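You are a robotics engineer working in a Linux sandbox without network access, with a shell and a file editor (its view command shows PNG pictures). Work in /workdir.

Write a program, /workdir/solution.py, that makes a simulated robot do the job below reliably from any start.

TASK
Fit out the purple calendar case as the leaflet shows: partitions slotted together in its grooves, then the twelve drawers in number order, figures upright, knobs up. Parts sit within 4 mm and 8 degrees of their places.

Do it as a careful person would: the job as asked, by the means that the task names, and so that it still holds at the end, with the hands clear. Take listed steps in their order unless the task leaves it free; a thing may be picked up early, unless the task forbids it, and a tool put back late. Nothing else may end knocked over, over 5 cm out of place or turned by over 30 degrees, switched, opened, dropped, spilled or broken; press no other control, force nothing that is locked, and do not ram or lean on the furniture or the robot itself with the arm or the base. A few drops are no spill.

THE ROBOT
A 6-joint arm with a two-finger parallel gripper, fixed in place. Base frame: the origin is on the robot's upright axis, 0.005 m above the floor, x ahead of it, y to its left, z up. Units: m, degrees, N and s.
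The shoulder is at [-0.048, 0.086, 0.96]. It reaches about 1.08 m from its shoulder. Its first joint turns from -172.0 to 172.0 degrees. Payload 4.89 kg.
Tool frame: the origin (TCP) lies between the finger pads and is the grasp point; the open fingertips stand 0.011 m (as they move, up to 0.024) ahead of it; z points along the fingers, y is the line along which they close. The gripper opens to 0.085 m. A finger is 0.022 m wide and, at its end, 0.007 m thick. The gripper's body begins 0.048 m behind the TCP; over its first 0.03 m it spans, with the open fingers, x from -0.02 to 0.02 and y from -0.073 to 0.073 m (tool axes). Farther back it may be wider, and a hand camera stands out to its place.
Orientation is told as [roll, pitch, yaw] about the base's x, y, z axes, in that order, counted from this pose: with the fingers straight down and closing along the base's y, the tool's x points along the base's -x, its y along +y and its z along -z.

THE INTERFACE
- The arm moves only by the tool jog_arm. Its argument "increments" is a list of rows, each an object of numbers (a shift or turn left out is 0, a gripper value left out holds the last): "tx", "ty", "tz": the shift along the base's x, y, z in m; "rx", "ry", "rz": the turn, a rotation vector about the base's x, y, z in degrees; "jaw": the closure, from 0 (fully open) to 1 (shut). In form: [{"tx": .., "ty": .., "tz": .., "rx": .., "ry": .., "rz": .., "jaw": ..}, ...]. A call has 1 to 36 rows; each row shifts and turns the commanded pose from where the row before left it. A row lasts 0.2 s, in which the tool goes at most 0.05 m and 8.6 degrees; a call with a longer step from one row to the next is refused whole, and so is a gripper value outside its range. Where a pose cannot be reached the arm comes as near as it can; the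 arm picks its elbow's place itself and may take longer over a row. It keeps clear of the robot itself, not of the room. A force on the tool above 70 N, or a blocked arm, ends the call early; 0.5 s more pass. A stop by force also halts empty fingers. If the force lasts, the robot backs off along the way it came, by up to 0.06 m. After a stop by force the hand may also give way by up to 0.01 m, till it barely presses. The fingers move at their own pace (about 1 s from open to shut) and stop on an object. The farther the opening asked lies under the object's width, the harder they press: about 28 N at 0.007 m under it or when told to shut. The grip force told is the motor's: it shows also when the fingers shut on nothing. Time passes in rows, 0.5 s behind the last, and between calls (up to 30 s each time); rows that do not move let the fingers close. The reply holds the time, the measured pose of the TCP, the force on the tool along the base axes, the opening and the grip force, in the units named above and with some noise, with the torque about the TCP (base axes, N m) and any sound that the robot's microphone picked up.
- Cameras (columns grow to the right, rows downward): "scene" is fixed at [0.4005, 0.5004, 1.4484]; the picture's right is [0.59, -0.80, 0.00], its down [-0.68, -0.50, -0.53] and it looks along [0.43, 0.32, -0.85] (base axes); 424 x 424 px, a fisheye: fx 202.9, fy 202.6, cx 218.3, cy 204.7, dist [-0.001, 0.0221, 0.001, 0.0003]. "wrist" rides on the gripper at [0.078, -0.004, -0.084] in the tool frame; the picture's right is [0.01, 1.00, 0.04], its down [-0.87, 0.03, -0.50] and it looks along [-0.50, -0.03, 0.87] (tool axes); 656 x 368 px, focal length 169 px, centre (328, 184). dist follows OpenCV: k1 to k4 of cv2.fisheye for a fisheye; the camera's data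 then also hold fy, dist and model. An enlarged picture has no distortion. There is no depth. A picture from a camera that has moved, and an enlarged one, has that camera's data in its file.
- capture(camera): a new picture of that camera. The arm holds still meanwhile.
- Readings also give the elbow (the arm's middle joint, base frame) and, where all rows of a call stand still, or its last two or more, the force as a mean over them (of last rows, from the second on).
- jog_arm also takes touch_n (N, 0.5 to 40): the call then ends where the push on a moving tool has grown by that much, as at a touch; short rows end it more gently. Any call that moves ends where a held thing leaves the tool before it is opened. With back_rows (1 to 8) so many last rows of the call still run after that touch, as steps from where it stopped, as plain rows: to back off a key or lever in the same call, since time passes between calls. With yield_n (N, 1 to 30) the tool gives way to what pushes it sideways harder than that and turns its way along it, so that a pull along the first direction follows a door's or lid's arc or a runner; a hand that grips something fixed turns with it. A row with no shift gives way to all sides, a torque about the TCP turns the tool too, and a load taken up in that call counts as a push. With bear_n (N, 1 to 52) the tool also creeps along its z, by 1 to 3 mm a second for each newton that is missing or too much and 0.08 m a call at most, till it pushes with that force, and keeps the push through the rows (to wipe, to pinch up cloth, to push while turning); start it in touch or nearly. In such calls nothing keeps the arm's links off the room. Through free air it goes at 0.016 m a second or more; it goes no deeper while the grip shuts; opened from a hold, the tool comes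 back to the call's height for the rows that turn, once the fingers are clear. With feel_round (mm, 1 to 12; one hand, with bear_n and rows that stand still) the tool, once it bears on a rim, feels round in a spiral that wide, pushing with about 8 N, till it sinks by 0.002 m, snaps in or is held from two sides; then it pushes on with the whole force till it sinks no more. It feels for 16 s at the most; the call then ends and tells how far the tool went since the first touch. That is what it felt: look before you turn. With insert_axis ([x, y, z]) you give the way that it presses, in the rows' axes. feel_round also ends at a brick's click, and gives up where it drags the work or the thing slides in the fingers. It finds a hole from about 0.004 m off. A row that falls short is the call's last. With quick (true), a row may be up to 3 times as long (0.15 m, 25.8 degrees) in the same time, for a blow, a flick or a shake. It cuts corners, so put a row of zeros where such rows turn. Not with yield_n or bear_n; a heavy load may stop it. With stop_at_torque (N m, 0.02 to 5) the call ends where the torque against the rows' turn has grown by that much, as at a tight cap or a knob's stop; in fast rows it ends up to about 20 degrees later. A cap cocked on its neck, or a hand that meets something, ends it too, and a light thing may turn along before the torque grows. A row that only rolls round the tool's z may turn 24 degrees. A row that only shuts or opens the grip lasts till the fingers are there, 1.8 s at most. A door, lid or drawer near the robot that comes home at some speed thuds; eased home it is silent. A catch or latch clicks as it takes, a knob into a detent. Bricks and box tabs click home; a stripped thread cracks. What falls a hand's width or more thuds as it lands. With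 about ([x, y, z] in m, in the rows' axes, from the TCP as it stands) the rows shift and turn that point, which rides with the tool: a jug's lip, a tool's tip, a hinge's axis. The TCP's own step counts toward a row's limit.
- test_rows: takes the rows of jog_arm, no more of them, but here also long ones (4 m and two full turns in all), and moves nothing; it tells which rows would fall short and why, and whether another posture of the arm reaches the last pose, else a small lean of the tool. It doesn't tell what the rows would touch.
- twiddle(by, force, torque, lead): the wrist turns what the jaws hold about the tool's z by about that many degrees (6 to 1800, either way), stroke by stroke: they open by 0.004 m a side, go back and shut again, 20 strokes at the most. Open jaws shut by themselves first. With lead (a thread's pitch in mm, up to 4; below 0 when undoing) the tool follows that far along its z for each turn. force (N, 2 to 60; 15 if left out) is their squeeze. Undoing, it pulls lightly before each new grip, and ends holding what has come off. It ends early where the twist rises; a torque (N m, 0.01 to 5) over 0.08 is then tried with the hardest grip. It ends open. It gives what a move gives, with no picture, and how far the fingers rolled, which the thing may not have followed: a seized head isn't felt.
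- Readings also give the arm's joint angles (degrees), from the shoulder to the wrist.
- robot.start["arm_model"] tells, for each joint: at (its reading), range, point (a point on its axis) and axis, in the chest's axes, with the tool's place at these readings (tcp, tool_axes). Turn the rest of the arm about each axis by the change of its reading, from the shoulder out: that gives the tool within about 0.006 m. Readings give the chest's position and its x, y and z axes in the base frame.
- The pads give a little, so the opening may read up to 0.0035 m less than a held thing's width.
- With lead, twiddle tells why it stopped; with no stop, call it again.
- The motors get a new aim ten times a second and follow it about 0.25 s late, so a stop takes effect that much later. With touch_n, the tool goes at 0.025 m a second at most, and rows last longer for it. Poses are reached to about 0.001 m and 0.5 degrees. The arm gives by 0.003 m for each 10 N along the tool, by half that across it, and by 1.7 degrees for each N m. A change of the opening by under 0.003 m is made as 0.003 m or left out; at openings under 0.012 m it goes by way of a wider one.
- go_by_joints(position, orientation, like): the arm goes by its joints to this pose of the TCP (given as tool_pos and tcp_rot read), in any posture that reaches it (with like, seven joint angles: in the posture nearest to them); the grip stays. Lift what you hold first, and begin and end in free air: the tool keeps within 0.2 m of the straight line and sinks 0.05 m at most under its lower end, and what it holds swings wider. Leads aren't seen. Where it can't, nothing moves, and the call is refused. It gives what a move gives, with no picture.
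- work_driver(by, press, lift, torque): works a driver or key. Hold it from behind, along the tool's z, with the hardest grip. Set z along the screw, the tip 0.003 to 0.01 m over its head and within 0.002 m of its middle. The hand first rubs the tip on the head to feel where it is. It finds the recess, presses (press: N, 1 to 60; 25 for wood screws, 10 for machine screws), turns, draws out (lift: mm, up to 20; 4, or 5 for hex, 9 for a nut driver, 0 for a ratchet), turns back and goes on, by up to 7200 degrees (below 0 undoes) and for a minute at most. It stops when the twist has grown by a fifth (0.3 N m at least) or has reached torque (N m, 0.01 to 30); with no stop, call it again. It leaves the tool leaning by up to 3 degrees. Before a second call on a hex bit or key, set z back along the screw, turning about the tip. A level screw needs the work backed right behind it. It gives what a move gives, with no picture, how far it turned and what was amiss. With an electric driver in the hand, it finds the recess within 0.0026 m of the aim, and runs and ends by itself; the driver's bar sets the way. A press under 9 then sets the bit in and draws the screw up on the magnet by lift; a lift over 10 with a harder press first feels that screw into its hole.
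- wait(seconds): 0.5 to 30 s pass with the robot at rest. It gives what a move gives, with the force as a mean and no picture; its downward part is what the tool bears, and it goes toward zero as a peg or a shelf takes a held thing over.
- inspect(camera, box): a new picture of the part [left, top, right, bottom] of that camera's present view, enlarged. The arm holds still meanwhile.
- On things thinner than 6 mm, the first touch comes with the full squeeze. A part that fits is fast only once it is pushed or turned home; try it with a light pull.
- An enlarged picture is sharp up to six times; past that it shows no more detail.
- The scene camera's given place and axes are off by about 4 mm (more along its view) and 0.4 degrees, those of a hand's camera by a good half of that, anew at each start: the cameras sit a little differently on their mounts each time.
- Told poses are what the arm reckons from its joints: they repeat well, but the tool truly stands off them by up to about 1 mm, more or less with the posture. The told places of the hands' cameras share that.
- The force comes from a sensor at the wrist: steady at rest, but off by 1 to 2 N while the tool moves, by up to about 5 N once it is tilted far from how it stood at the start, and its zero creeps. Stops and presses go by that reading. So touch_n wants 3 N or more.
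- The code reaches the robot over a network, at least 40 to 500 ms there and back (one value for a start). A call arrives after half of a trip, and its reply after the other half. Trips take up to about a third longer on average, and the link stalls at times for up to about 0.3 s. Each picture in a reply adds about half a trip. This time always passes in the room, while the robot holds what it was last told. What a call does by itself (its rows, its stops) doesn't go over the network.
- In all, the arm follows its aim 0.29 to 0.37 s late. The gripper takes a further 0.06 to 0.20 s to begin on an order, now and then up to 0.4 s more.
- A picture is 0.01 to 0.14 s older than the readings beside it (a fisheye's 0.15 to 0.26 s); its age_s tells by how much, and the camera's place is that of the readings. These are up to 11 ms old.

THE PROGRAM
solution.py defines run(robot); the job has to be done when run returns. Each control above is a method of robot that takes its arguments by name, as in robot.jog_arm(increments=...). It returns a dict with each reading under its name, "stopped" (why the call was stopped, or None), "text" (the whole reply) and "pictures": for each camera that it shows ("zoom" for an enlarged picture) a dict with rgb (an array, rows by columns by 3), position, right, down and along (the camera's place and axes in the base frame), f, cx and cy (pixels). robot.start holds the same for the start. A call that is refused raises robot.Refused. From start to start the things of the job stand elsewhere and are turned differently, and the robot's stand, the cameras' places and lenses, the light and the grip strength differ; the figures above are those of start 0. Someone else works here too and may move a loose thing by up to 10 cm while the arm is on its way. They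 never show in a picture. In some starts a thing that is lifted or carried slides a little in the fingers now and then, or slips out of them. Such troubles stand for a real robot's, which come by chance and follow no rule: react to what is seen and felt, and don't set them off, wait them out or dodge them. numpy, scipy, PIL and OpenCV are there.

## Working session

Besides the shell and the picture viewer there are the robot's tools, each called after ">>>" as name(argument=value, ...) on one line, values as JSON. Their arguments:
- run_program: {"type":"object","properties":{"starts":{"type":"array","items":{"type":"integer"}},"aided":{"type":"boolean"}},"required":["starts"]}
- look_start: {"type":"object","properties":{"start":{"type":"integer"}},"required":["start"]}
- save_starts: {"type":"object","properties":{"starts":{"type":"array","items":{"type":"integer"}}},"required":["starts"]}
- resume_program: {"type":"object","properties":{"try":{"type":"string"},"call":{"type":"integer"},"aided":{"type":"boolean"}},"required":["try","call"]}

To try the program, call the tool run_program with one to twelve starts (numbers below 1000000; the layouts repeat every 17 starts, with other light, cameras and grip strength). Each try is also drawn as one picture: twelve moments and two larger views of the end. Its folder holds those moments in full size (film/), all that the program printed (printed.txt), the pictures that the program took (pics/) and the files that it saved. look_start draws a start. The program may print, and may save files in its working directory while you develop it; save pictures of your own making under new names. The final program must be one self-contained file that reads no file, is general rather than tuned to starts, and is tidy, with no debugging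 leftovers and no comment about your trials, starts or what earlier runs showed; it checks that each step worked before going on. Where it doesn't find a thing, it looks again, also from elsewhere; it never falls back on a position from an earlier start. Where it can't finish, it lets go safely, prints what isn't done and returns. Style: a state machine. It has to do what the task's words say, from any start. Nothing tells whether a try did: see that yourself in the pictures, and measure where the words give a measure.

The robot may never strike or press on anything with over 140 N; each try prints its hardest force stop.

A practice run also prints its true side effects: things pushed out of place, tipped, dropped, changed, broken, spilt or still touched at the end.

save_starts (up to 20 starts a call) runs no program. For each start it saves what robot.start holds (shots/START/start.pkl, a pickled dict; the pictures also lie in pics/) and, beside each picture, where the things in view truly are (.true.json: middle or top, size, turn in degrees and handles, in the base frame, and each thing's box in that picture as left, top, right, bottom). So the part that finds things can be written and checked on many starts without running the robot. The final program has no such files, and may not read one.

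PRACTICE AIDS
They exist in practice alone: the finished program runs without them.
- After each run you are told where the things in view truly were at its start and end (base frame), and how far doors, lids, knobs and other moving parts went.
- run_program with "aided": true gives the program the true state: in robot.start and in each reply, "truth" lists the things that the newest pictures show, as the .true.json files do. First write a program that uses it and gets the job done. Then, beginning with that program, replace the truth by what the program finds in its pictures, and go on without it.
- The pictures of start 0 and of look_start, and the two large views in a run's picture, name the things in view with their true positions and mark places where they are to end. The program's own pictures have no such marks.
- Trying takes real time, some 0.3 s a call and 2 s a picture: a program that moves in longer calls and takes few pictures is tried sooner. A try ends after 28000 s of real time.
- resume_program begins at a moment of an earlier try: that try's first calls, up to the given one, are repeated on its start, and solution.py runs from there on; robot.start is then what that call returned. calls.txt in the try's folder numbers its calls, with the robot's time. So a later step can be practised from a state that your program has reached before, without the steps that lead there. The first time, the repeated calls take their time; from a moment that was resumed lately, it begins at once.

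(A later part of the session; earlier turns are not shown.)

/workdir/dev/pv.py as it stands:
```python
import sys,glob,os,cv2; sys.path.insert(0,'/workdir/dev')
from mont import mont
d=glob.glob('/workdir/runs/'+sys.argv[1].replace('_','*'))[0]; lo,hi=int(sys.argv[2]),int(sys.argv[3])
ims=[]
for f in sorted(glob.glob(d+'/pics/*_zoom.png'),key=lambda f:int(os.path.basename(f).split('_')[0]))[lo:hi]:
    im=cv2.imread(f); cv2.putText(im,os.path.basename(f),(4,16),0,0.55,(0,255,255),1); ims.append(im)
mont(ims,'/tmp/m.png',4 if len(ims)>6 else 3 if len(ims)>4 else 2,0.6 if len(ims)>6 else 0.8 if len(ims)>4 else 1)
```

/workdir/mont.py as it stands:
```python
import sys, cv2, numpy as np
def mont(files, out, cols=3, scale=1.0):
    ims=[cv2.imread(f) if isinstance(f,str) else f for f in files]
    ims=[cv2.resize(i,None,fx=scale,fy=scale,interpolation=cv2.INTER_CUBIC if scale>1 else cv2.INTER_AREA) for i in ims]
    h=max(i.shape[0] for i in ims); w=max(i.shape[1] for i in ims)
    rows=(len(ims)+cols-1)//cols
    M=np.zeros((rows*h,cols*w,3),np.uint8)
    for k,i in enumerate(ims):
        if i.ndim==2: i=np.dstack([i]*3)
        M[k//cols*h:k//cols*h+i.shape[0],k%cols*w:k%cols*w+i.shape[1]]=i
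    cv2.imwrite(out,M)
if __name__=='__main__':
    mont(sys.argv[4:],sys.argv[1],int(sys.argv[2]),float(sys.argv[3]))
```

```bash
cd /workdir && cat src/70_table.py
```

```text
# ---------------------------------------------------------------- what stands on the table

# How a part is taken, where it is to go, how awkward that is, and where the case stood when this was planned.
Plan = namedtuple("Plan", "grip target cost case")


def awkwardness(tools):
    """A cost for each of a stack of tool poses, for being turned and tilted."""
    axes = tools[..., :3, :3] @ DOWN
    twist = np.arctan2(axes[..., 1, 0] - axes[..., 0, 1], axes[..., 0, 0] + axes[..., 1, 1])
    tilt = np.degrees(np.arccos(axes[..., 2, 2].clip(-1, 1)))
    return np.where(tilt < 62, twist ** 2 + (tilt / 8) ** 2, np.inf)


class Table:
    """The case, the stand and the parts as last seen, and the room that they leave the hand."""

    def __init__(self, arm, case, unit):
        self.arm, self.case, self.unit = arm, case, unit
        self.z = case[2, 3] - CASE_HEIGHT * unit
        self.box = box_corners(np.r_[-CASE_HALF, -CASE_HEIGHT], np.r_[CASE_HALF, 0]) * unit
        sides = [(self.box[self.box @ out > 0], out) for out in np.vstack([np.eye(3)[:2], -np.eye(3)[:2]])]
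        self.walls = [np.vstack([side, side - out * (CASE_WALL + CASE_LINER) * unit]) for side, out in sides]
        self.partitions = ([Partition(LONG, offset, unit) for offset in slots_of(SHORT)]
                           + [Partition(SHORT, offset, unit) for offset in slots_of(LONG)])
        self.drawers = [Drawer(number, unit) for number in range(1, 13)]
        self.parts = self.partitions + self.drawers
        self.stand = []         # its base and rails, as boxes
        self.misses = []        # tool poses at which a grip has failed

    @property
    def rim(self):
        return apply(self.case, self.box[1::2])

    @property
    def known_ground(self):
        """Points of the table where things of the job have stood; the room between them is free."""
        return np.vstack([self.rim] + [point for part in self.parts for point in (part.home, part.near)
                                       if point is not None])

    def overhead(self, held):
        """A height that is clear of all but the part that is held."""
        tops = [apply(pose, box)[:, 2].max() for pose, box in self.solids([held])]
        return max(self.case[2, 3] + KNOB_HEIGHT * self.unit, *tops) + 0.012

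    def in_free_room(self, point, margin):
        return depth_among(point, np.vstack([self.known_ground, self.arm.pivot])) > -margin

    def over_case(self, point):
        return (np.abs(apply(inverse(self.case), point)[:2]) < CASE_HALF * self.unit + 0.004).all()

    def seats(self, part):
        return [self.case @ seat for seat in part.seats]

    def height_in_seat(self, part):
        """How far a part stands out of its seat; None if it isn't in there."""
        for seat in self.seats(part):
            offset = apply(inverse(seat), part.pose[:3, 3])
            if np.abs(offset[:2]).max() < 0.003 and offset[2] < 0.6 * part.size[2] and angle(part.pose, seat) < 6:
                return offset[2]
        return None

    def in_stand(self):
        return [part for part in self.partitions if not part.done and part.pose is not None and is_upright(part.pose)
                and abs(part.pose[2, 3] - self.z - (DEPTH + STAND_BASE) * self.unit) < STAND_BASE * self.unit / 2
                and not self.over_case(part.near)]

    def solids(self, leaving_out):
        """Everything but these parts, as boxes: (pose, corners)."""
        boxes = [(self.case, wall) for wall in self.walls] + self.stand
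        return boxes + [(self.seats(part)[0] if part.done else part.pose, box) for part in self.parts
                        if part.pose is not None and part not in leaving_out for box in part.boxes]

    def clearance(self, points, leaving_out):
        points = points[points[:, 2] < self.case[2, 3] + 0.03]
        return min(box_distance(points, pose, box) for pose, box in self.solids(leaving_out))

    def touching(self, points, part, within=0.002):
        """Which of the points lie in or on anything but this part."""
        return np.any([beyond_box(points, pose, box).max(1) < within for pose, box in self.solids([part])], axis=0)

    # ------------------------------------------------------------ taking in what is seen

    def upright_drawers(self, view, in_case=False):
        """The drawers that stand on the table, or those in the case, as (number, fit)."""
        top = self.case[2, 3] if in_case else self.z + DEPTH * self.unit
        found = sight_drawers(view, view.middle(top), 0.3, self.unit)
        return [(number, fit) for number, fit in found.items() if self.over_case(fit.pose[:3, 3]) == in_case]

    def note_drawers(self, sightings):
        """Takes in the best sighting of each drawer and each place."""
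        seen = []
        for number, fit in sorted(sightings, key=lambda entry: -entry[1].quality):
            drawer = self.drawers[number - 1]
            there = [other for other in self.drawers
                     if other.pose is not None and distance(fit.pose, other.pose) < 0.03]
            if not any(other.done or other in seen for other in (drawer, *there)):
                for other in there:
                    other.pose = None
                drawer.put(fit.pose)
                seen.append(drawer)

    def loose_partitions(self, views, centre, radius):
        found = sight_partitions(views, np.r_[centre[:2], self.z], radius, self.unit)
        return [(fit.pose, length) for fit, length in found if not self.over_case(fit.pose[:3, 3])]

    def note_partitions(self, views, centre):
        """Takes in the standing partitions, the farthest from the robot first. Returns their poses."""
        found = self.loose_partitions(views, centre, 0.25)
        for kind in (LONG, SHORT):
            parts = [part for part in self.partitions if part.length == kind and not part.done]
            poses = [pose for pose, length in found if length == kind][:len(parts)]
            for part in parts:
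                part.pose = None
            for part, pose in zip(parts, sorted(poses, key=lambda T: -np.hypot(*T[:2, 3]))):
                part.put(pose)
        poses = [part.pose for part in self.partitions if part.pose is not None and not part.done]
        if len(poses) == len(self.partitions):
            middle = min(poses, key=lambda T: sum(distance(T, other) for other in poses))
            self.stand = [(at_height(middle, self.z), box_corners(*box) * self.unit) for box in STAND]
        return poses

    def note_part(self, part, views, centre):
        """Takes in the part if the views show it, in whatever pose, apart from all that is known."""
        radius = 0.2
        if isinstance(part, Drawer):
            self.note_drawers([sighting for view, in_case in product(views[:3:2], (False, True))
                               for sighting in self.upright_drawers(view, in_case)])
        if part.pose is not None:
            centre, radius = part.near, 0.05
        lines = lines_in_room(views, part.size[0])
        lines = lines[(lines[..., 2].min(1) > self.z - 0.003) & (lines[..., 2].max(1) < self.z + 0.14)
                      & (np.linalg.norm(lines.mean(1) - centre, axis=1) < radius)]
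        for pose, box in self.solids([part]):
            lines = lines[beyond_box(lines, pose, box).max((1, 2)) > 0.003]
        core = part.centre + (part.skin - part.centre) * (0.5, 0.5, 0.3)
        fits = [part.recognise(views, guess) for guess in sight_boxes(views, lines, part.size)
                if self.touching(apply(guess, core), part).mean() < 0.25]
        fit = max(fits, key=lambda entry: entry.quality, default=Fit(None, 0.0))
        if fit.quality > 0.62:
            part.put(fit.pose)

    # ------------------------------------------------------------ planning

    def has_missed(self, tool):
        return any(distance(tool, miss) < 0.004 and angle(tool, miss) < 12 for miss in self.misses)

    def has_room_for_wrist(self, tool, moving):
        wrist = self.arm.posture(tool).wrist
        height = wrist[0, 2] - self.z
        if height <= 0.1 or not self.in_free_room(apply(tool, -0.2 * UP), 0.04):
            return False
        gaps = (box_distance(wrist, pose, box) for pose, box in self.solids(moving))
        return height >= 0.14 or (self.in_free_room(wrist[0], 0.02) and min(gaps) > 0.08)

    def admits(self, tools, gap, moving):
        """Whether the hand can come along its fingers to the first of these poses, go through them, and leave."""
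        poses = [*tools, backed_off(tools[0], 0.012), backed_off(tools[0])]
        if self.has_missed(tools[0]) or not self.arm.reaches(*poses, raised(tools[-1], 0.08), raised(poses[-1], 0.045)):
            return False
        if not self.has_room_for_wrist(tools[0], moving):
            return False
        hands = (apply(tool, hand_points(gap)) for tool in poses)
        return all(hand[:, 2].min() > self.z - 0.0005 and self.clearance(hand, moving) > 0.0005 for hand in hands)

    def plan(self, part, pose, targets, grips, moving=(), suits=lambda target: True):
        """The handiest way to bring a part from this pose to one of the targets by one of the grips, or None."""
        if not targets or not grips:
            return None
        tools, places, moving = np.array([grip.tool for grip in grips]), np.array(targets), [part, *moving]
        ways = [way_of(grip, pose) for grip in grips]
        costs = (np.array([grip.cost for grip in grips]) + awkwardness(np.array([way[0] for way in ways])))[:, None]
        costs = costs + awkwardness(places @ tools[:, None])
        lengths = np.linalg.norm(places[:, :3, 3] - pose[:3, 3], axis=1)
        can_take = cache(lambda i: self.admits(ways[i], grips[i].gap, moving))
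        can_stay = cache(lambda k: suits(targets[k]))
        order = np.argsort(costs + 40 * lengths, axis=None)[:np.isfinite(costs).sum()]
        for i, k in zip(*np.unravel_index(order, costs.shape)):
            if can_take(i) and self.admits([targets[k] @ tools[i]], grips[i].gap, moving) and can_stay(k):
                return Plan(grips[i], targets[k], costs[i, k], self.case)
        return None

    def plan_seating(self, part, pose, moving=()):
        if lean(pose) > part.greatest_lean:
            return None
        return self.plan(part, pose, self.seats(part), [grip for grip in part.grips if grip.firm], moving)

    def is_handy(self, part, pose, limit, moving=()):
        plan = self.plan_seating(part, pose, moving)
        return plan is not None and plan.cost < limit

    def plan_rest(self, part, pose, grips):
        """To a rest where it is upright, or else to a new one from which it can be brought to such a rest."""
        points = np.vstack([part.skin, part.corners])
        upright, lying = ([T for T in rests if self.clearance(apply(T, points), [part]) > part.elbow_room]
                          for rests in part.rests(self))
        for used in part.lain:
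            lying = [T for T in lying if distance(T, used) > 0.015 or T[:3, 2] @ used[:3, 2] < 0.9]
        plan = self.plan(part, pose, upright, grips)
        for onward in [grip for grip in part.grips if grip.cost < RISKY], part.grips:
            plan = plan or self.plan(part, pose, lying, grips, suits=lambda rest: all(
                self.plan(part, rest @ frame(error * UP), upright, onward) for error in (-0.002, 0.002)))
        return plan

    def plan_push(self, part):
        """To push a board that slopes off what it leans on, by its upper edge."""
        slope = part.pose[:3, 2] * np.sign(part.pose[2, 2])
        downhill, upper_edge = -unit_vector(slope * (1, 1, 0)), part.near + slope * part.size[2] / 2
        if isinstance(part, Drawer) or slope[2] < 0.2:
            return None
        behind, grips = upper_edge - 0.016 * downhill - 0.008 * UP, []
        for x, yaw, tilt in product(either_way(0.02, 0.02), range(0, 360, 90), (0, -20, 20)):
            tool = tips_at(behind + x * part.pose[:3, 0], hand_axes(heading(part.pose) + yaw, (0, tilt)))
            grips.append(Grip(inverse(part.pose) @ tool, 0.0, 0.0, 300 * abs(x)))
        return self.plan(part, part.pose, [frame(0.045 * downhill) @ part.pose], grips)

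    def plan_drag(self, part):
        """To slide a part into the open under the shut fingertips, away from where grips have failed."""
        skin = apply(part.pose, part.skin)
        middle = skin[np.abs(part.skin[:, 0]) < 0.025]

        def merit(shift):
            blocked = np.mean([self.touching(skin + share * shift, part, -0.001) for share in np.linspace(0.1, 1, 10)])
            away = min([0.15] + [np.linalg.norm(part.near + shift - miss[:3, 3]) for miss in self.misses])
            return (min(self.clearance(middle + shift, [part]), 0.05) - 2 * blocked + away
                    + 0.3 * shift @ self.arm.inward(part.near) + self.in_free_room(part.near + shift, 0.02))

        rising = part.normals @ part.pose[2, :3]
        top = skin[rising == rising.max()].mean(0) + 0.004 * UP
        grips = [Grip(inverse(part.pose) @ tips_at(top, hand_axes(yaw, (0, tilt))), 0.0, 0.0, 0.0, feel=0.01)
                 for yaw, tilt in product(range(0, 360, 20), (0, -15, -30, -45))]
        shifts = sorted((0.04 * turn("z", yaw)[0] for yaw in range(0, 360, 15)), key=merit, reverse=True)
        plans = (self.plan(part, part.pose, [frame(shift) @ part.pose], grips) for shift in shifts)
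        return next(filter(None, plans), None)

    def plan_draw(self, part):
        """A partition by which to draw the stand along, and the motion, that bring this part within reach."""
        parts = self.in_stand()
        handle = min(parts, key=lambda other: np.linalg.norm(other.near - self.arm.pivot))
        toward = handle.pose[:3, 1] * np.sign(handle.pose[:3, 1] @ self.arm.inward(handle.near))
        moves = sorted(product(np.arange(0, 0.11, 0.015), either_way(18, 6)), key=lambda m: 400 * m[0] + abs(m[1]))
        for shift, yaw in moves:
            motion = frame(turn("z", yaw / 2) @ toward * shift) @ turned_about(handle.near, turn("z", yaw))
            swept = np.vstack([apply(motion @ other.pose, other.outline[:, :3] * (1, 12, 1)) for other in parts])
            if (self.clearance(swept[swept[:, 2] > self.z + 0.03], parts) > 0.003
                    and self.is_handy(part, motion @ part.pose, 0.6 * AWKWARD, parts)):
                return handle, motion
        return part, None
```

```bash
cd /workdir && ls runs/024_start4011/pics/*_zoom.png | wc -l; ls runs/024_start4011/pics/ | tail -3; python3 dev/pv.py 024_4011 40 64
```

```text
200
762_zoom.png
764_zoom.json
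764_zoom.png
```

View /tmp/m.png

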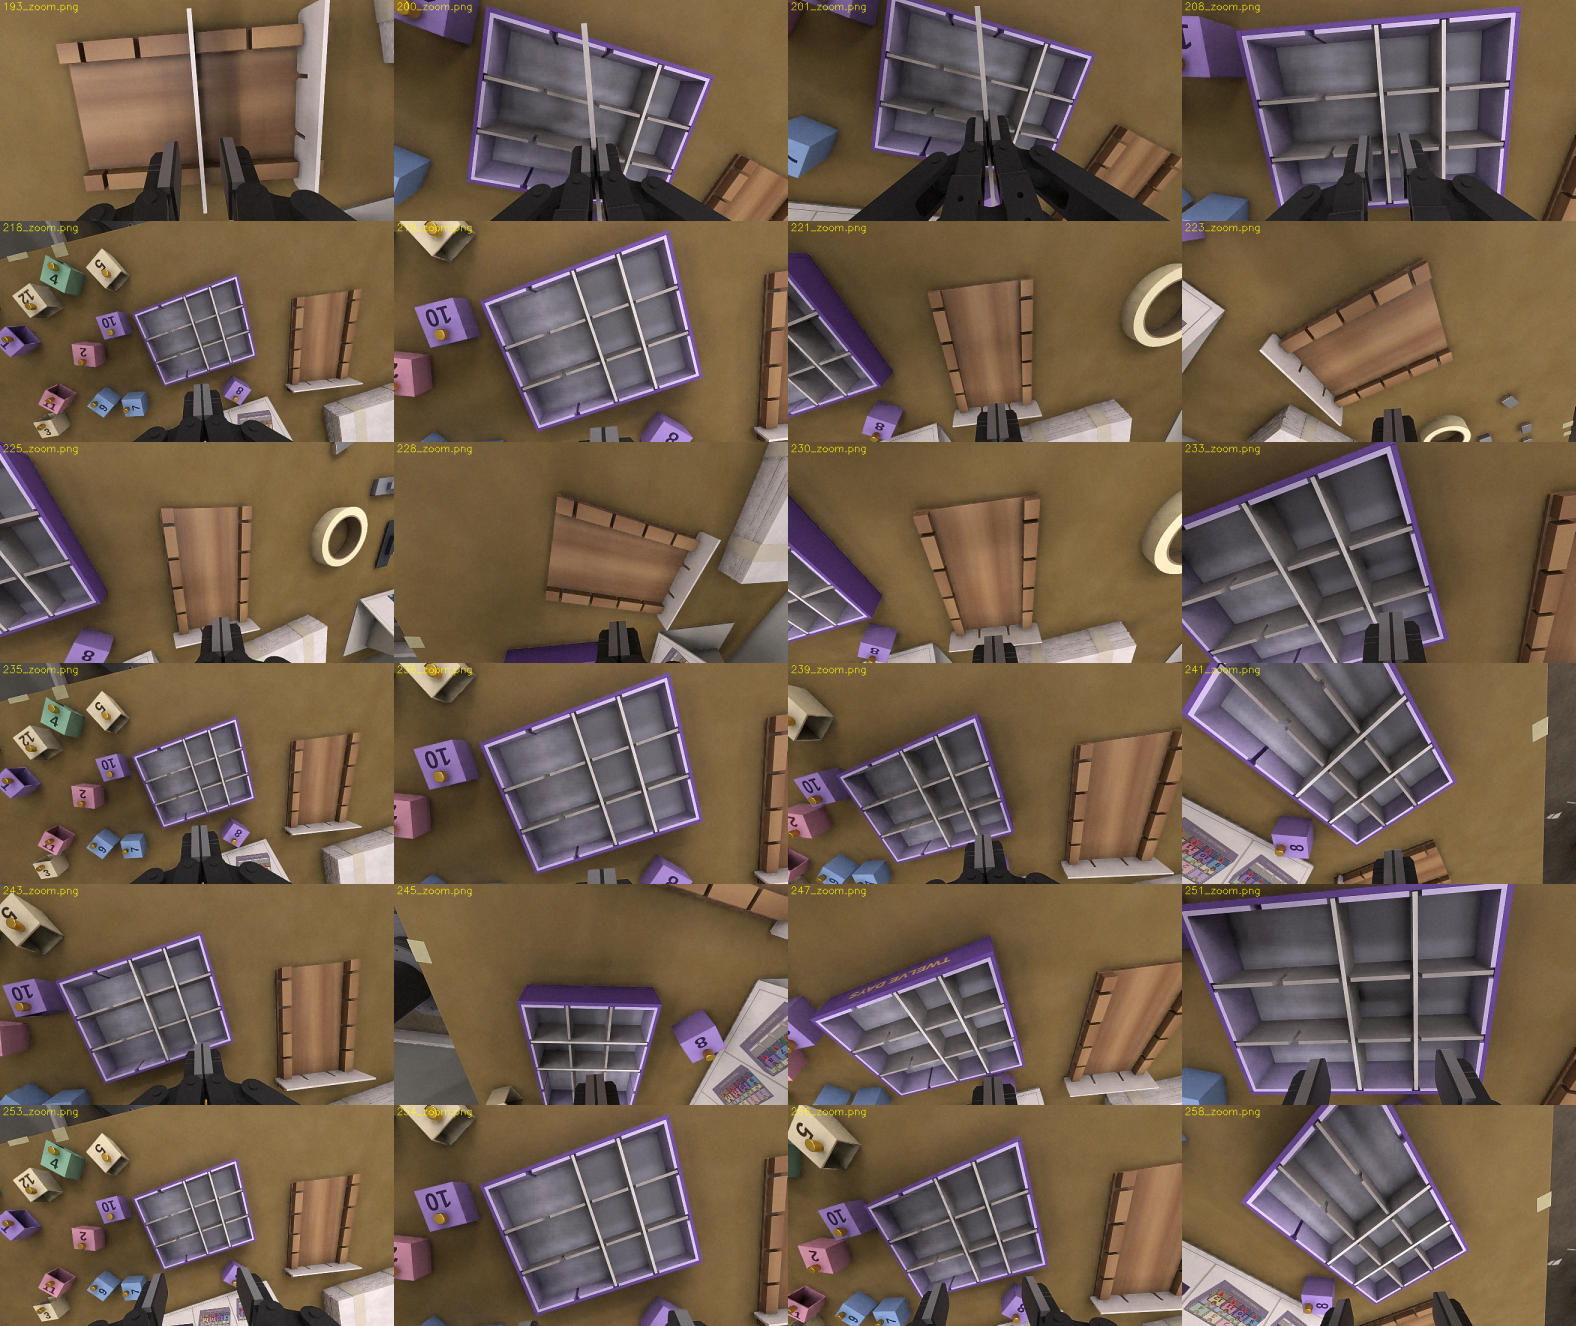

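```bash
cd /workdir && python3 dev/pv.py 024_4011 16 40
```

```text
(no output)
```

View /tmp/m.png

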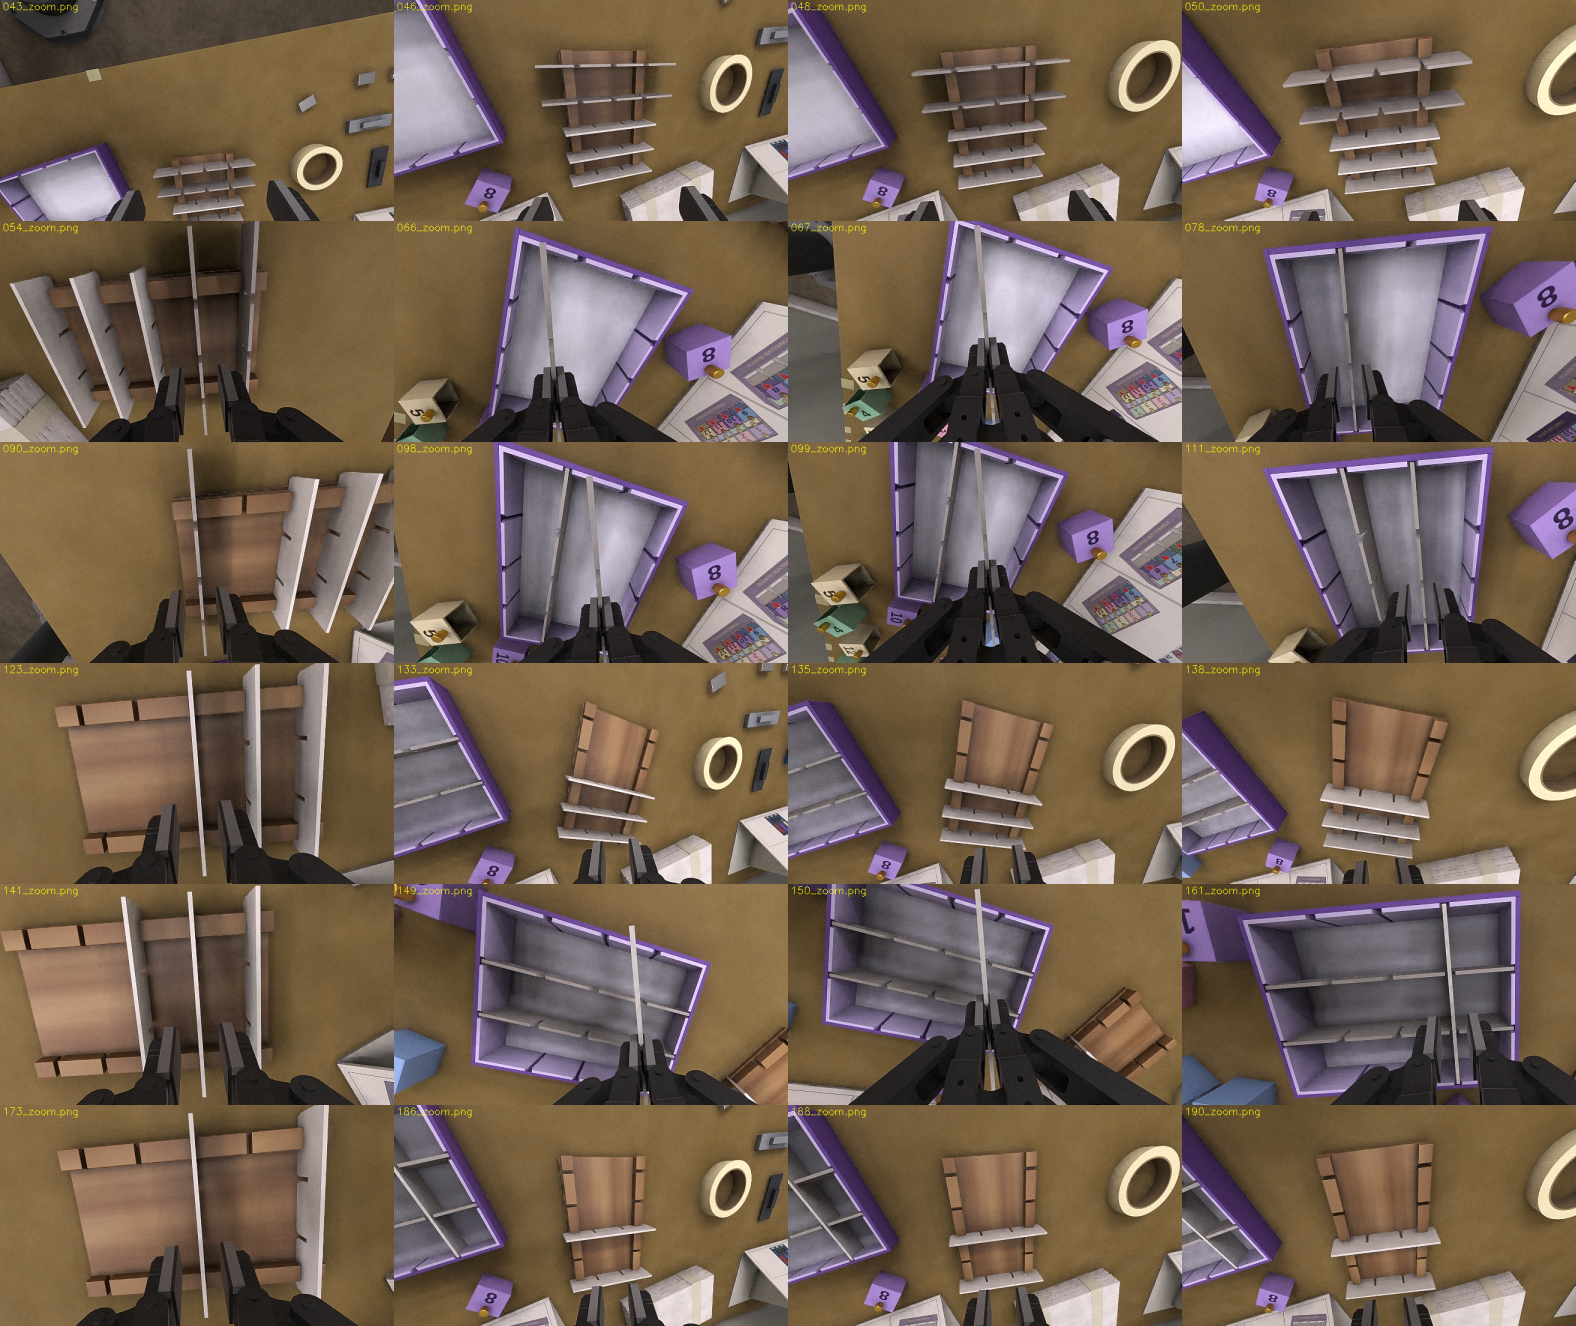

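```bash
cd /workdir && cat src/50_find.py src/55_lost.py; ls dev
```

```text
# ---------------------------------------------------------------- finding things in pictures

def rectangles(view, centre, radius, halves, grain, count):
    """The level rectangles near a point that lie best on edges, as (frame, index of its half sizes)."""
    found = []
    step = np.degrees(1.3 * grain / np.max(halves))
    for yaw in np.arange(0, 90 if np.ptp(halves[0]) < grain else 180, step):
        plane = flat(*centre, yaw)
        colours, shown = view.plan(plane, (radius, radius), grain)
        shade, shown = np.log(colours + 12), cv2.erode(shown.astype(np.uint8), None, borderValue=0)
        slopes = [np.linalg.norm(cv2.Sobel(shade, -1, *order, scale=1 / 4), axis=2) for order in ((1, 0), (0, 1))]
        edges = [shown * np.maximum(a - 1.5 * b, 0) / (a + 0.06) for a, b in (slopes, slopes[::-1])]
        for index, half in enumerate(halves):
            wide, high = np.round(half / grain).astype(int)
            upright, level = cv2.blur(edges[0], (1, 2 * high - 1)), cv2.blur(edges[1], (2 * wide - 1, 1))
            score = (upright[high:-high, :-2 * wide] * upright[high:-high, 2 * wide:]
                     * level[:-2 * high, wide:-wide] * level[2 * high:, wide:-wide]).clip(0) ** 0.25
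            for row, column in np.argwhere((score > 0.2) & (score == cv2.dilate(score, np.ones((5, 5))))):
                offset = (np.array([column + wide, row + high]) - len(shown) // 2) * grain
                found.append((score[row, column], plane @ frame(np.r_[offset, 0]), index))
    kept = []
    for _, pose, index in sorted(found, key=lambda entry: -entry[0]):
        if len(kept) < count and all(distance(pose, other) > 3 * grain or abs(index - i) > 1 for other, i in kept):
            kept.append((pose, index))
    return kept


def purple(colours):
    red, green, blue = np.moveaxis(colours, -1, 0)
    return (red + 2 * blue - 3 * green) / (red + green + blue + 10) > 0.12


def purple_share(view, poses, unit):
    """How much of the case's wall is purple where it is in view, for one pose or a stack of them."""
    outline = case_outline()
    wall = (outline[:, :3] - outline[:, 6:9] * CASE_WALL / 2) * unit
    colours, shown = view.colours(wall @ np.swapaxes(poses[..., :3, :3], -1, -2) + poses[..., None, :3, 3])
    return (shown & purple(colours)).sum(-1) / np.maximum(shown.sum(-1), len(wall) / 4)


def fit_case(view, guess, unit, stretch=1e-6):
    """The case near a guess in one picture, its size free by the share `stretch`. Returns a fit and its unit."""
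    units, shifts = unit * (1 + either_way(stretch, 0.01)), either_way(0.007, 0.001)
    poses = guess @ offsets(x=shifts, y=shifts, rz=either_way(2, 0.7))
    width = max(1.0, 0.0008 * view.f / distance(view.pose, guess))
    scores = [contrast([view], scaled(case_outline(), u), poses, width) * purple_share(view, poses, u) for u in units]
    size, place = divmod(np.argmax(scores), len(poses))
    unit, guess = units[size], poses[place]
    outline, to_camera = scaled(case_outline(), unit), inverse(view.pose) @ guess
    x, quality = fit_outline([view], outline, lambda v, _: to_camera @ flat(v[0], v[1], 0, v[2]) @ enlarged(v[3]),
                             [0.005, 0.005, 3, stretch], [0.003, 0.002, 0.001])
    pose, unit = guess @ flat(x[0], x[1], 0, x[2]), unit * (1 + x[3])
    return Fit(pose, quality * min(1, purple_share(view, pose, unit) / 0.8)), unit


def sight_case(view, centre, radius, units):
    """The case in one picture, taking its rim to lie at the centre's height. Returns a fit and its unit."""
    found = [(Fit(None, 0.0), None)]
    for guess, index in rectangles(view, centre, radius, np.outer(units, CASE_HALF - CASE_WALL), 0.0025, 12):
        fit, unit = fit_case(view, guess, units[index], 0.03 if len(units) > 1 else 1e-6)
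        _, shown = view.colours(apply(fit.pose, case_outline()[:, :3] * unit))
        found.append((Fit(fit.pose, fit.quality * shown.mean()), unit))
    return max(found, key=lambda entry: entry[0].quality)


def measure_case(views, guess, unit):
    """Fits the case, its unit and the camera's place on the hand to pictures from several sides."""
    def place(v, i):
        camera = frame(v[11 + 3 * i:14 + 3 * i]) @ views[i].told @ nudge(v[5:11])
        return inverse(camera) @ guess @ flat(*v[:4]) @ enlarged(v[4])

    spread = [0.02] * 3 + [5, 0.05] + [0.002] * 3 + [0.25] * 3 + [0.0002] * 3 * len(views)
    x, quality = fit_outline(views, scaled(case_outline(), unit), place, spread, [0.008, 0.005, 0.003, 0.0015, 0.001])
    return Fit(guess @ flat(*x[:4]), quality), unit * (1 + x[4]), nudge(x[5:11])


def has_label(view, case, unit):
    """Whether the case's front wall bears the golden lettering; None if that can't be told."""
    wall = case @ frame(np.array([0, -CASE_HALF[1], -LABEL_AT]) * unit, turn("x", 90))
    colours, shown = view.plan(wall, (60 * unit, 18 * unit), unit)
    gold = np.log((colours[..., 1] + 5) / (colours[..., 2] + 5))
    margins, band = np.r_[2:8, -8:-2], np.r_[13:24]
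    clear = shown.all(0) & purple(colours[2:8].mean(0)) & purple(colours[-8:-2].mean(0))
    if clear.mean() < 0.25 or view.seen_from(wall, 0)[2] < 0.15:
        return None
    lettering = np.percentile((gold[band].mean(0) - gold[margins].mean(0))[clear], 70)
    if lettering > 0.35:
        return True
    return False if abs(lettering) < 0.08 and clear.mean() > 0.5 else None


def detail(image):
    return cv2.GaussianBlur(image, (0, 0), 0.7) - cv2.GaussianBlur(image, (0, 0), 2.5)


@cache
def figure(number):
    """A drawer's figure, dark on light, at one pixel a unit."""
    canvas = np.ones((23 * 8, 35 * 8), np.float32)
    for place, digit in enumerate(str(number)):
        points = np.array([[int(c, 16) for c in point] for point in STROKES[int(digit)].split()])
        middle = 17.5 + (place - (len(str(number)) - 1) / 2) * DIGIT_PITCH, 11.5
        cv2.polylines(canvas, [np.int32(((points - (4, 7.5)) * (1.05, 1) + middle) * 8)], False, 0, 25)
    return detail(cv2.GaussianBlur(cv2.resize(canvas, (35, 23), interpolation=cv2.INTER_AREA), (0, 0), 1.1))


def read_figure(view, pose, unit):
    """The number that a drawer at this pose shows, and how alike the picture and that figure are."""
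    colours, shown = view.plan(pose @ frame((0, FIGURE_AT * unit, 0)), (20 * unit, 14 * unit), unit)
    if shown.mean() < 0.9 or unit_vector(view.pose[:3, 3] - pose[:3, 3]) @ pose[:3, 2] < 0.3:
        return None, 0.0
    face = detail(colours.sum(2))
    likeness = [cv2.matchTemplate(face, figure(n), cv2.TM_CCOEFF_NORMED).max() for n in range(1, 13)]
    return 1 + int(np.argmax(likeness)), max(likeness)


def has_knob(view, pose, unit):
    """Whether the face at this pose has an even border, and a golden knob over its figure."""
    edges = drawer_outline()[:, :3]
    places = edges[edges[:, 2] == 0] * 0.85, box_corners((-3, KNOB_AT - 3, 10), (3, KNOB_AT + 3, KNOB_HEIGHT))
    seen = (view.colours(apply(pose, points * unit)) for points in places)
    border, knob = (np.log(colours[shown] + 5) for colours, shown in seen)
    if len(border) < 20 or len(knob) < 3:
        return False
    face = np.median(border, axis=0)
    tint = np.median(knob, axis=0) - face
    return np.mean(np.abs(border - face).max(1) < 0.2) > 0.78 and tint[0] - tint[2] > 0.25


def sight_drawers(view, centre, radius, unit):
    """The upright drawers with their faces at the centre's height, as {number: fit}."""
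    found, outline = {}, scaled(drawer_outline(), unit)
    for square, _ in rectangles(view, centre, radius, [np.full(2, DRAWER * unit / 2)], 0.0016, 60):
        guess = max((square @ flat(0, 0, 0, yaw) for yaw in (0, 90, 180, 270)),
                    key=lambda pose: read_figure(view, pose, unit)[1])
        if read_figure(view, guess, unit)[1] > 0.5:
            fit = fit_pose([view], outline, guess, [0.003, 0.003, 0.0005, 0.1, 0.1, 4], [0.003, 0.002, 0.001])
            number, likeness = read_figure(view, fit.pose, unit)
            quality = fit.quality * likeness
            if quality > (found[number].quality if number in found else 0.6) and has_knob(view, fit.pose, unit):
                found[number] = Fit(fit.pose, quality)
    return found


def ridges(views, centre, radius, unit):
    """Light, level strips of a partition's length that all views agree on, as (frame, length), best first."""
    grain, found = 0.0015, []
    plans = [view.plan(frame(centre), (radius, radius), grain) for view in views]
    grey = np.min([np.where(shown, colours.min(2), 999) for colours, shown in plans], axis=0)
    grey, middle = np.log(grey + 12).astype(np.float32), len(grey) // 2
    for yaw in np.arange(0, 180, 1.5):
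        turned = cv2.warpAffine(grey, cv2.getRotationMatrix2D((middle, middle), yaw, 1), grey.shape, borderValue=9)
        ridge = turned - (np.roll(turned, 3, axis=0) + np.roll(turned, -3, axis=0)) / 2
        ridge = np.clip(ridge / 0.15, 0, 1) * (cv2.dilate(turned, None) < 6) - 0.5
        for length in (LONG, SHORT):
            score = cv2.blur(ridge, (int(length * unit / grain) | 1, 1)) * length
            for row, column in np.argwhere((score > 0.25 * length) & (score == cv2.dilate(score, np.ones((5, 31))))):
                offset = frame(((column - middle) * grain, (row - middle) * grain, 0))
                found.append((score[row, column], flat(*centre, yaw) @ offset, length))
    kept = []
    for _, pose, length in sorted(found, key=lambda entry: -entry[0]):
        if not any(in_line(pose, other, 0.004) for other, _ in kept):
            kept.append((pose, length))
    return kept


def in_line(pose, other, within):
    x, y, _ = apply(inverse(other), pose[:3, 3])
    return abs(x) < 0.1 and abs(y) < within


def partition_contrast(views, pose, length, unit):
    """The contrast along a partition's length or at either of its ends, whichever is least."""
    outline = partition_outline(length)
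    pieces = np.abs(outline[:, 3]) > 0.5, outline[:, 0] == length / 2, outline[:, 0] == -length / 2
    return min(contrast(views, scaled(outline[piece], unit), pose) for piece in pieces)


def sight_partitions(views, centre, radius, unit):
    """The partitions that stand on the table at the centre's height, or in the stand, as (fit, length)."""
    found = []
    for top, length in ridges(views, centre + UP * (DEPTH + STAND_BASE) * unit, radius, unit)[:24]:
        near = sorted(views, key=lambda view: distance(view.pose, top) + ~view.shows(view.project(top[:3, 3])))[:3]
        outline = scaled(partition_outline(length), unit)
        for slant, sunk in (0, 0), (-5, 0), (5, 0), (0, STAND_BASE * unit):
            pose = raised(top, -sunk) @ frame(axes=turn("x", slant))
            pose = best_pose(near, outline, pose, y=either_way(0.003, 0.0005), rz=either_way(1.2, 0.4))
            pose = best_pose(near, outline, pose, x=either_way(0.016, 0.001))
            pose = fit_pose(near, outline, pose, [0.003, 0.003, 0.001, 2, 0.3, 2], [0.001, 0.0007]).pose
            found.append((Fit(pose, partition_contrast(near, pose, length, unit)), length))
    kept = []
    for fit, length in sorted(found, key=lambda entry: -entry[0].quality):
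        if fit.quality > 0.45 and not any(in_line(fit.pose, other.pose, 0.015) for other, _ in kept):
            kept.append((fit, length))
    return kept
# ---------------------------------------------------------------- finding a part in any pose

def straight_edges(view, least):
    """The picture's straight edges of at least this angle, as the rays to their two ends."""
    found = [np.zeros((0, 4))]
    for channel in np.moveaxis(np.log(view.image + 25) - np.log(25), 2, 0):
        lines = cv2.createLineSegmentDetector(quant=0.7).detect(np.uint8(channel * 105))[0]
        found += [] if lines is None else [lines[:, 0]]
    ends = np.vstack(found).reshape(-1, 2, 2)
    rays = view.rays(ends[view.shows(ends).any(1)])
    return rays[np.linalg.norm(rays[:, 0] - rays[:, 1], axis=1) > least]


def lines_in_room(views, longest):
    """Edges of one picture that meet edges of another, as their two ends in the room."""
    found, edges = [], [(view.pose[:3, 3], straight_edges(view, min(1.35 * longest, 0.14))) for view in views]
    for (here, rays), (there, others) in permutations(edges, 2):
        own, planes = (unit_vector(np.cross(pair[:, 0], pair[:, 1])) for pair in (rays, others))
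        i, j = np.nonzero(np.abs(own @ planes.T) < 0.97)
        ranges = (planes[j] @ (there - here))[:, None] / (np.einsum("nek,nk->ne", rays[i], planes[j]) + 1e-12)
        ends = here + rays[i] * ranges[..., None]
        sides = others[j] - unit_vector(ends.mean(1) - there)[:, None]
        found.append(ends[(sides.prod(1).sum(1) < 0) & (np.linalg.norm(np.ptp(ends, axis=1), axis=1) < 1.1 * longest)])
    return np.vstack(found)


def frames_along(lines):
    frames = np.tile(np.eye(4), (len(lines), 1, 1))
    along = unit_vector(lines[:, 1] - lines[:, 0])
    across = unit_vector(np.cross(UP, along))
    frames[:, :3] = np.stack([along, across, np.cross(along, across), lines.mean(1)], -1)
    return frames


def sight_boxes(views, lines, size):
    """Poses of a box of this size that have an edge along one of the lines and lie well on the pictures."""
    frames, kept, half = frames_along(lines), [], size / 2
    line = edge(half * (-0.6, 0, 0), half * (0.6, 0, 0), 12, (UP, -UP))
    for i in np.argsort(-contrast(views, line, frames)):
        if len(kept) < 50 and all((np.abs(apply(T, lines[i])) > (size[0], 0.002, 0.002)).any() for T in kept):
            kept.append(inverse(frames[i]))
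    found, hinge, outline = [], frame(half * (0, 1, 0)), box_outline(half, np.int32(size / 0.018 + 1))
    hinged = np.hstack([apply(hinge, outline[:, :3]), outline[:, 3:]])
    for T, side in product(kept, (0, 180)):
        pose = best_pose(views, hinged, inverse(T) @ flat(0, 0, 0, side), 2.0, rx=np.arange(0, 360, 5),
                         x=either_way(0.3 * size[0] - 0.005, size[0] / 14)) @ hinge
        found.append(best_pose(views, outline, pose, 2.0, x=either_way(0.2 * size[0], 0.0015)))
    return found
__pycache__
base.py
cal15.pkl
cal2.pkl
cal6.pkl
calls.py
data.py
drop.py
drops.py
ed.py
ends.py
exp1.py
exp2.py
exp3.py
exp4.py
faces.pkl
held.py
log.sh
meas.py
meas2.py
mkresume.py
odd.py
pv.py
res0.pkl
res1.pkl
snap.py
sol.py
spy.py
story.py
sum.sh
t_case.py
t_drawers.py
t_lost.py
t_parts.py
t_plan.py
t_plan2.py
t_rests.py
t_search.py
trace.py
v.py
which.py
```

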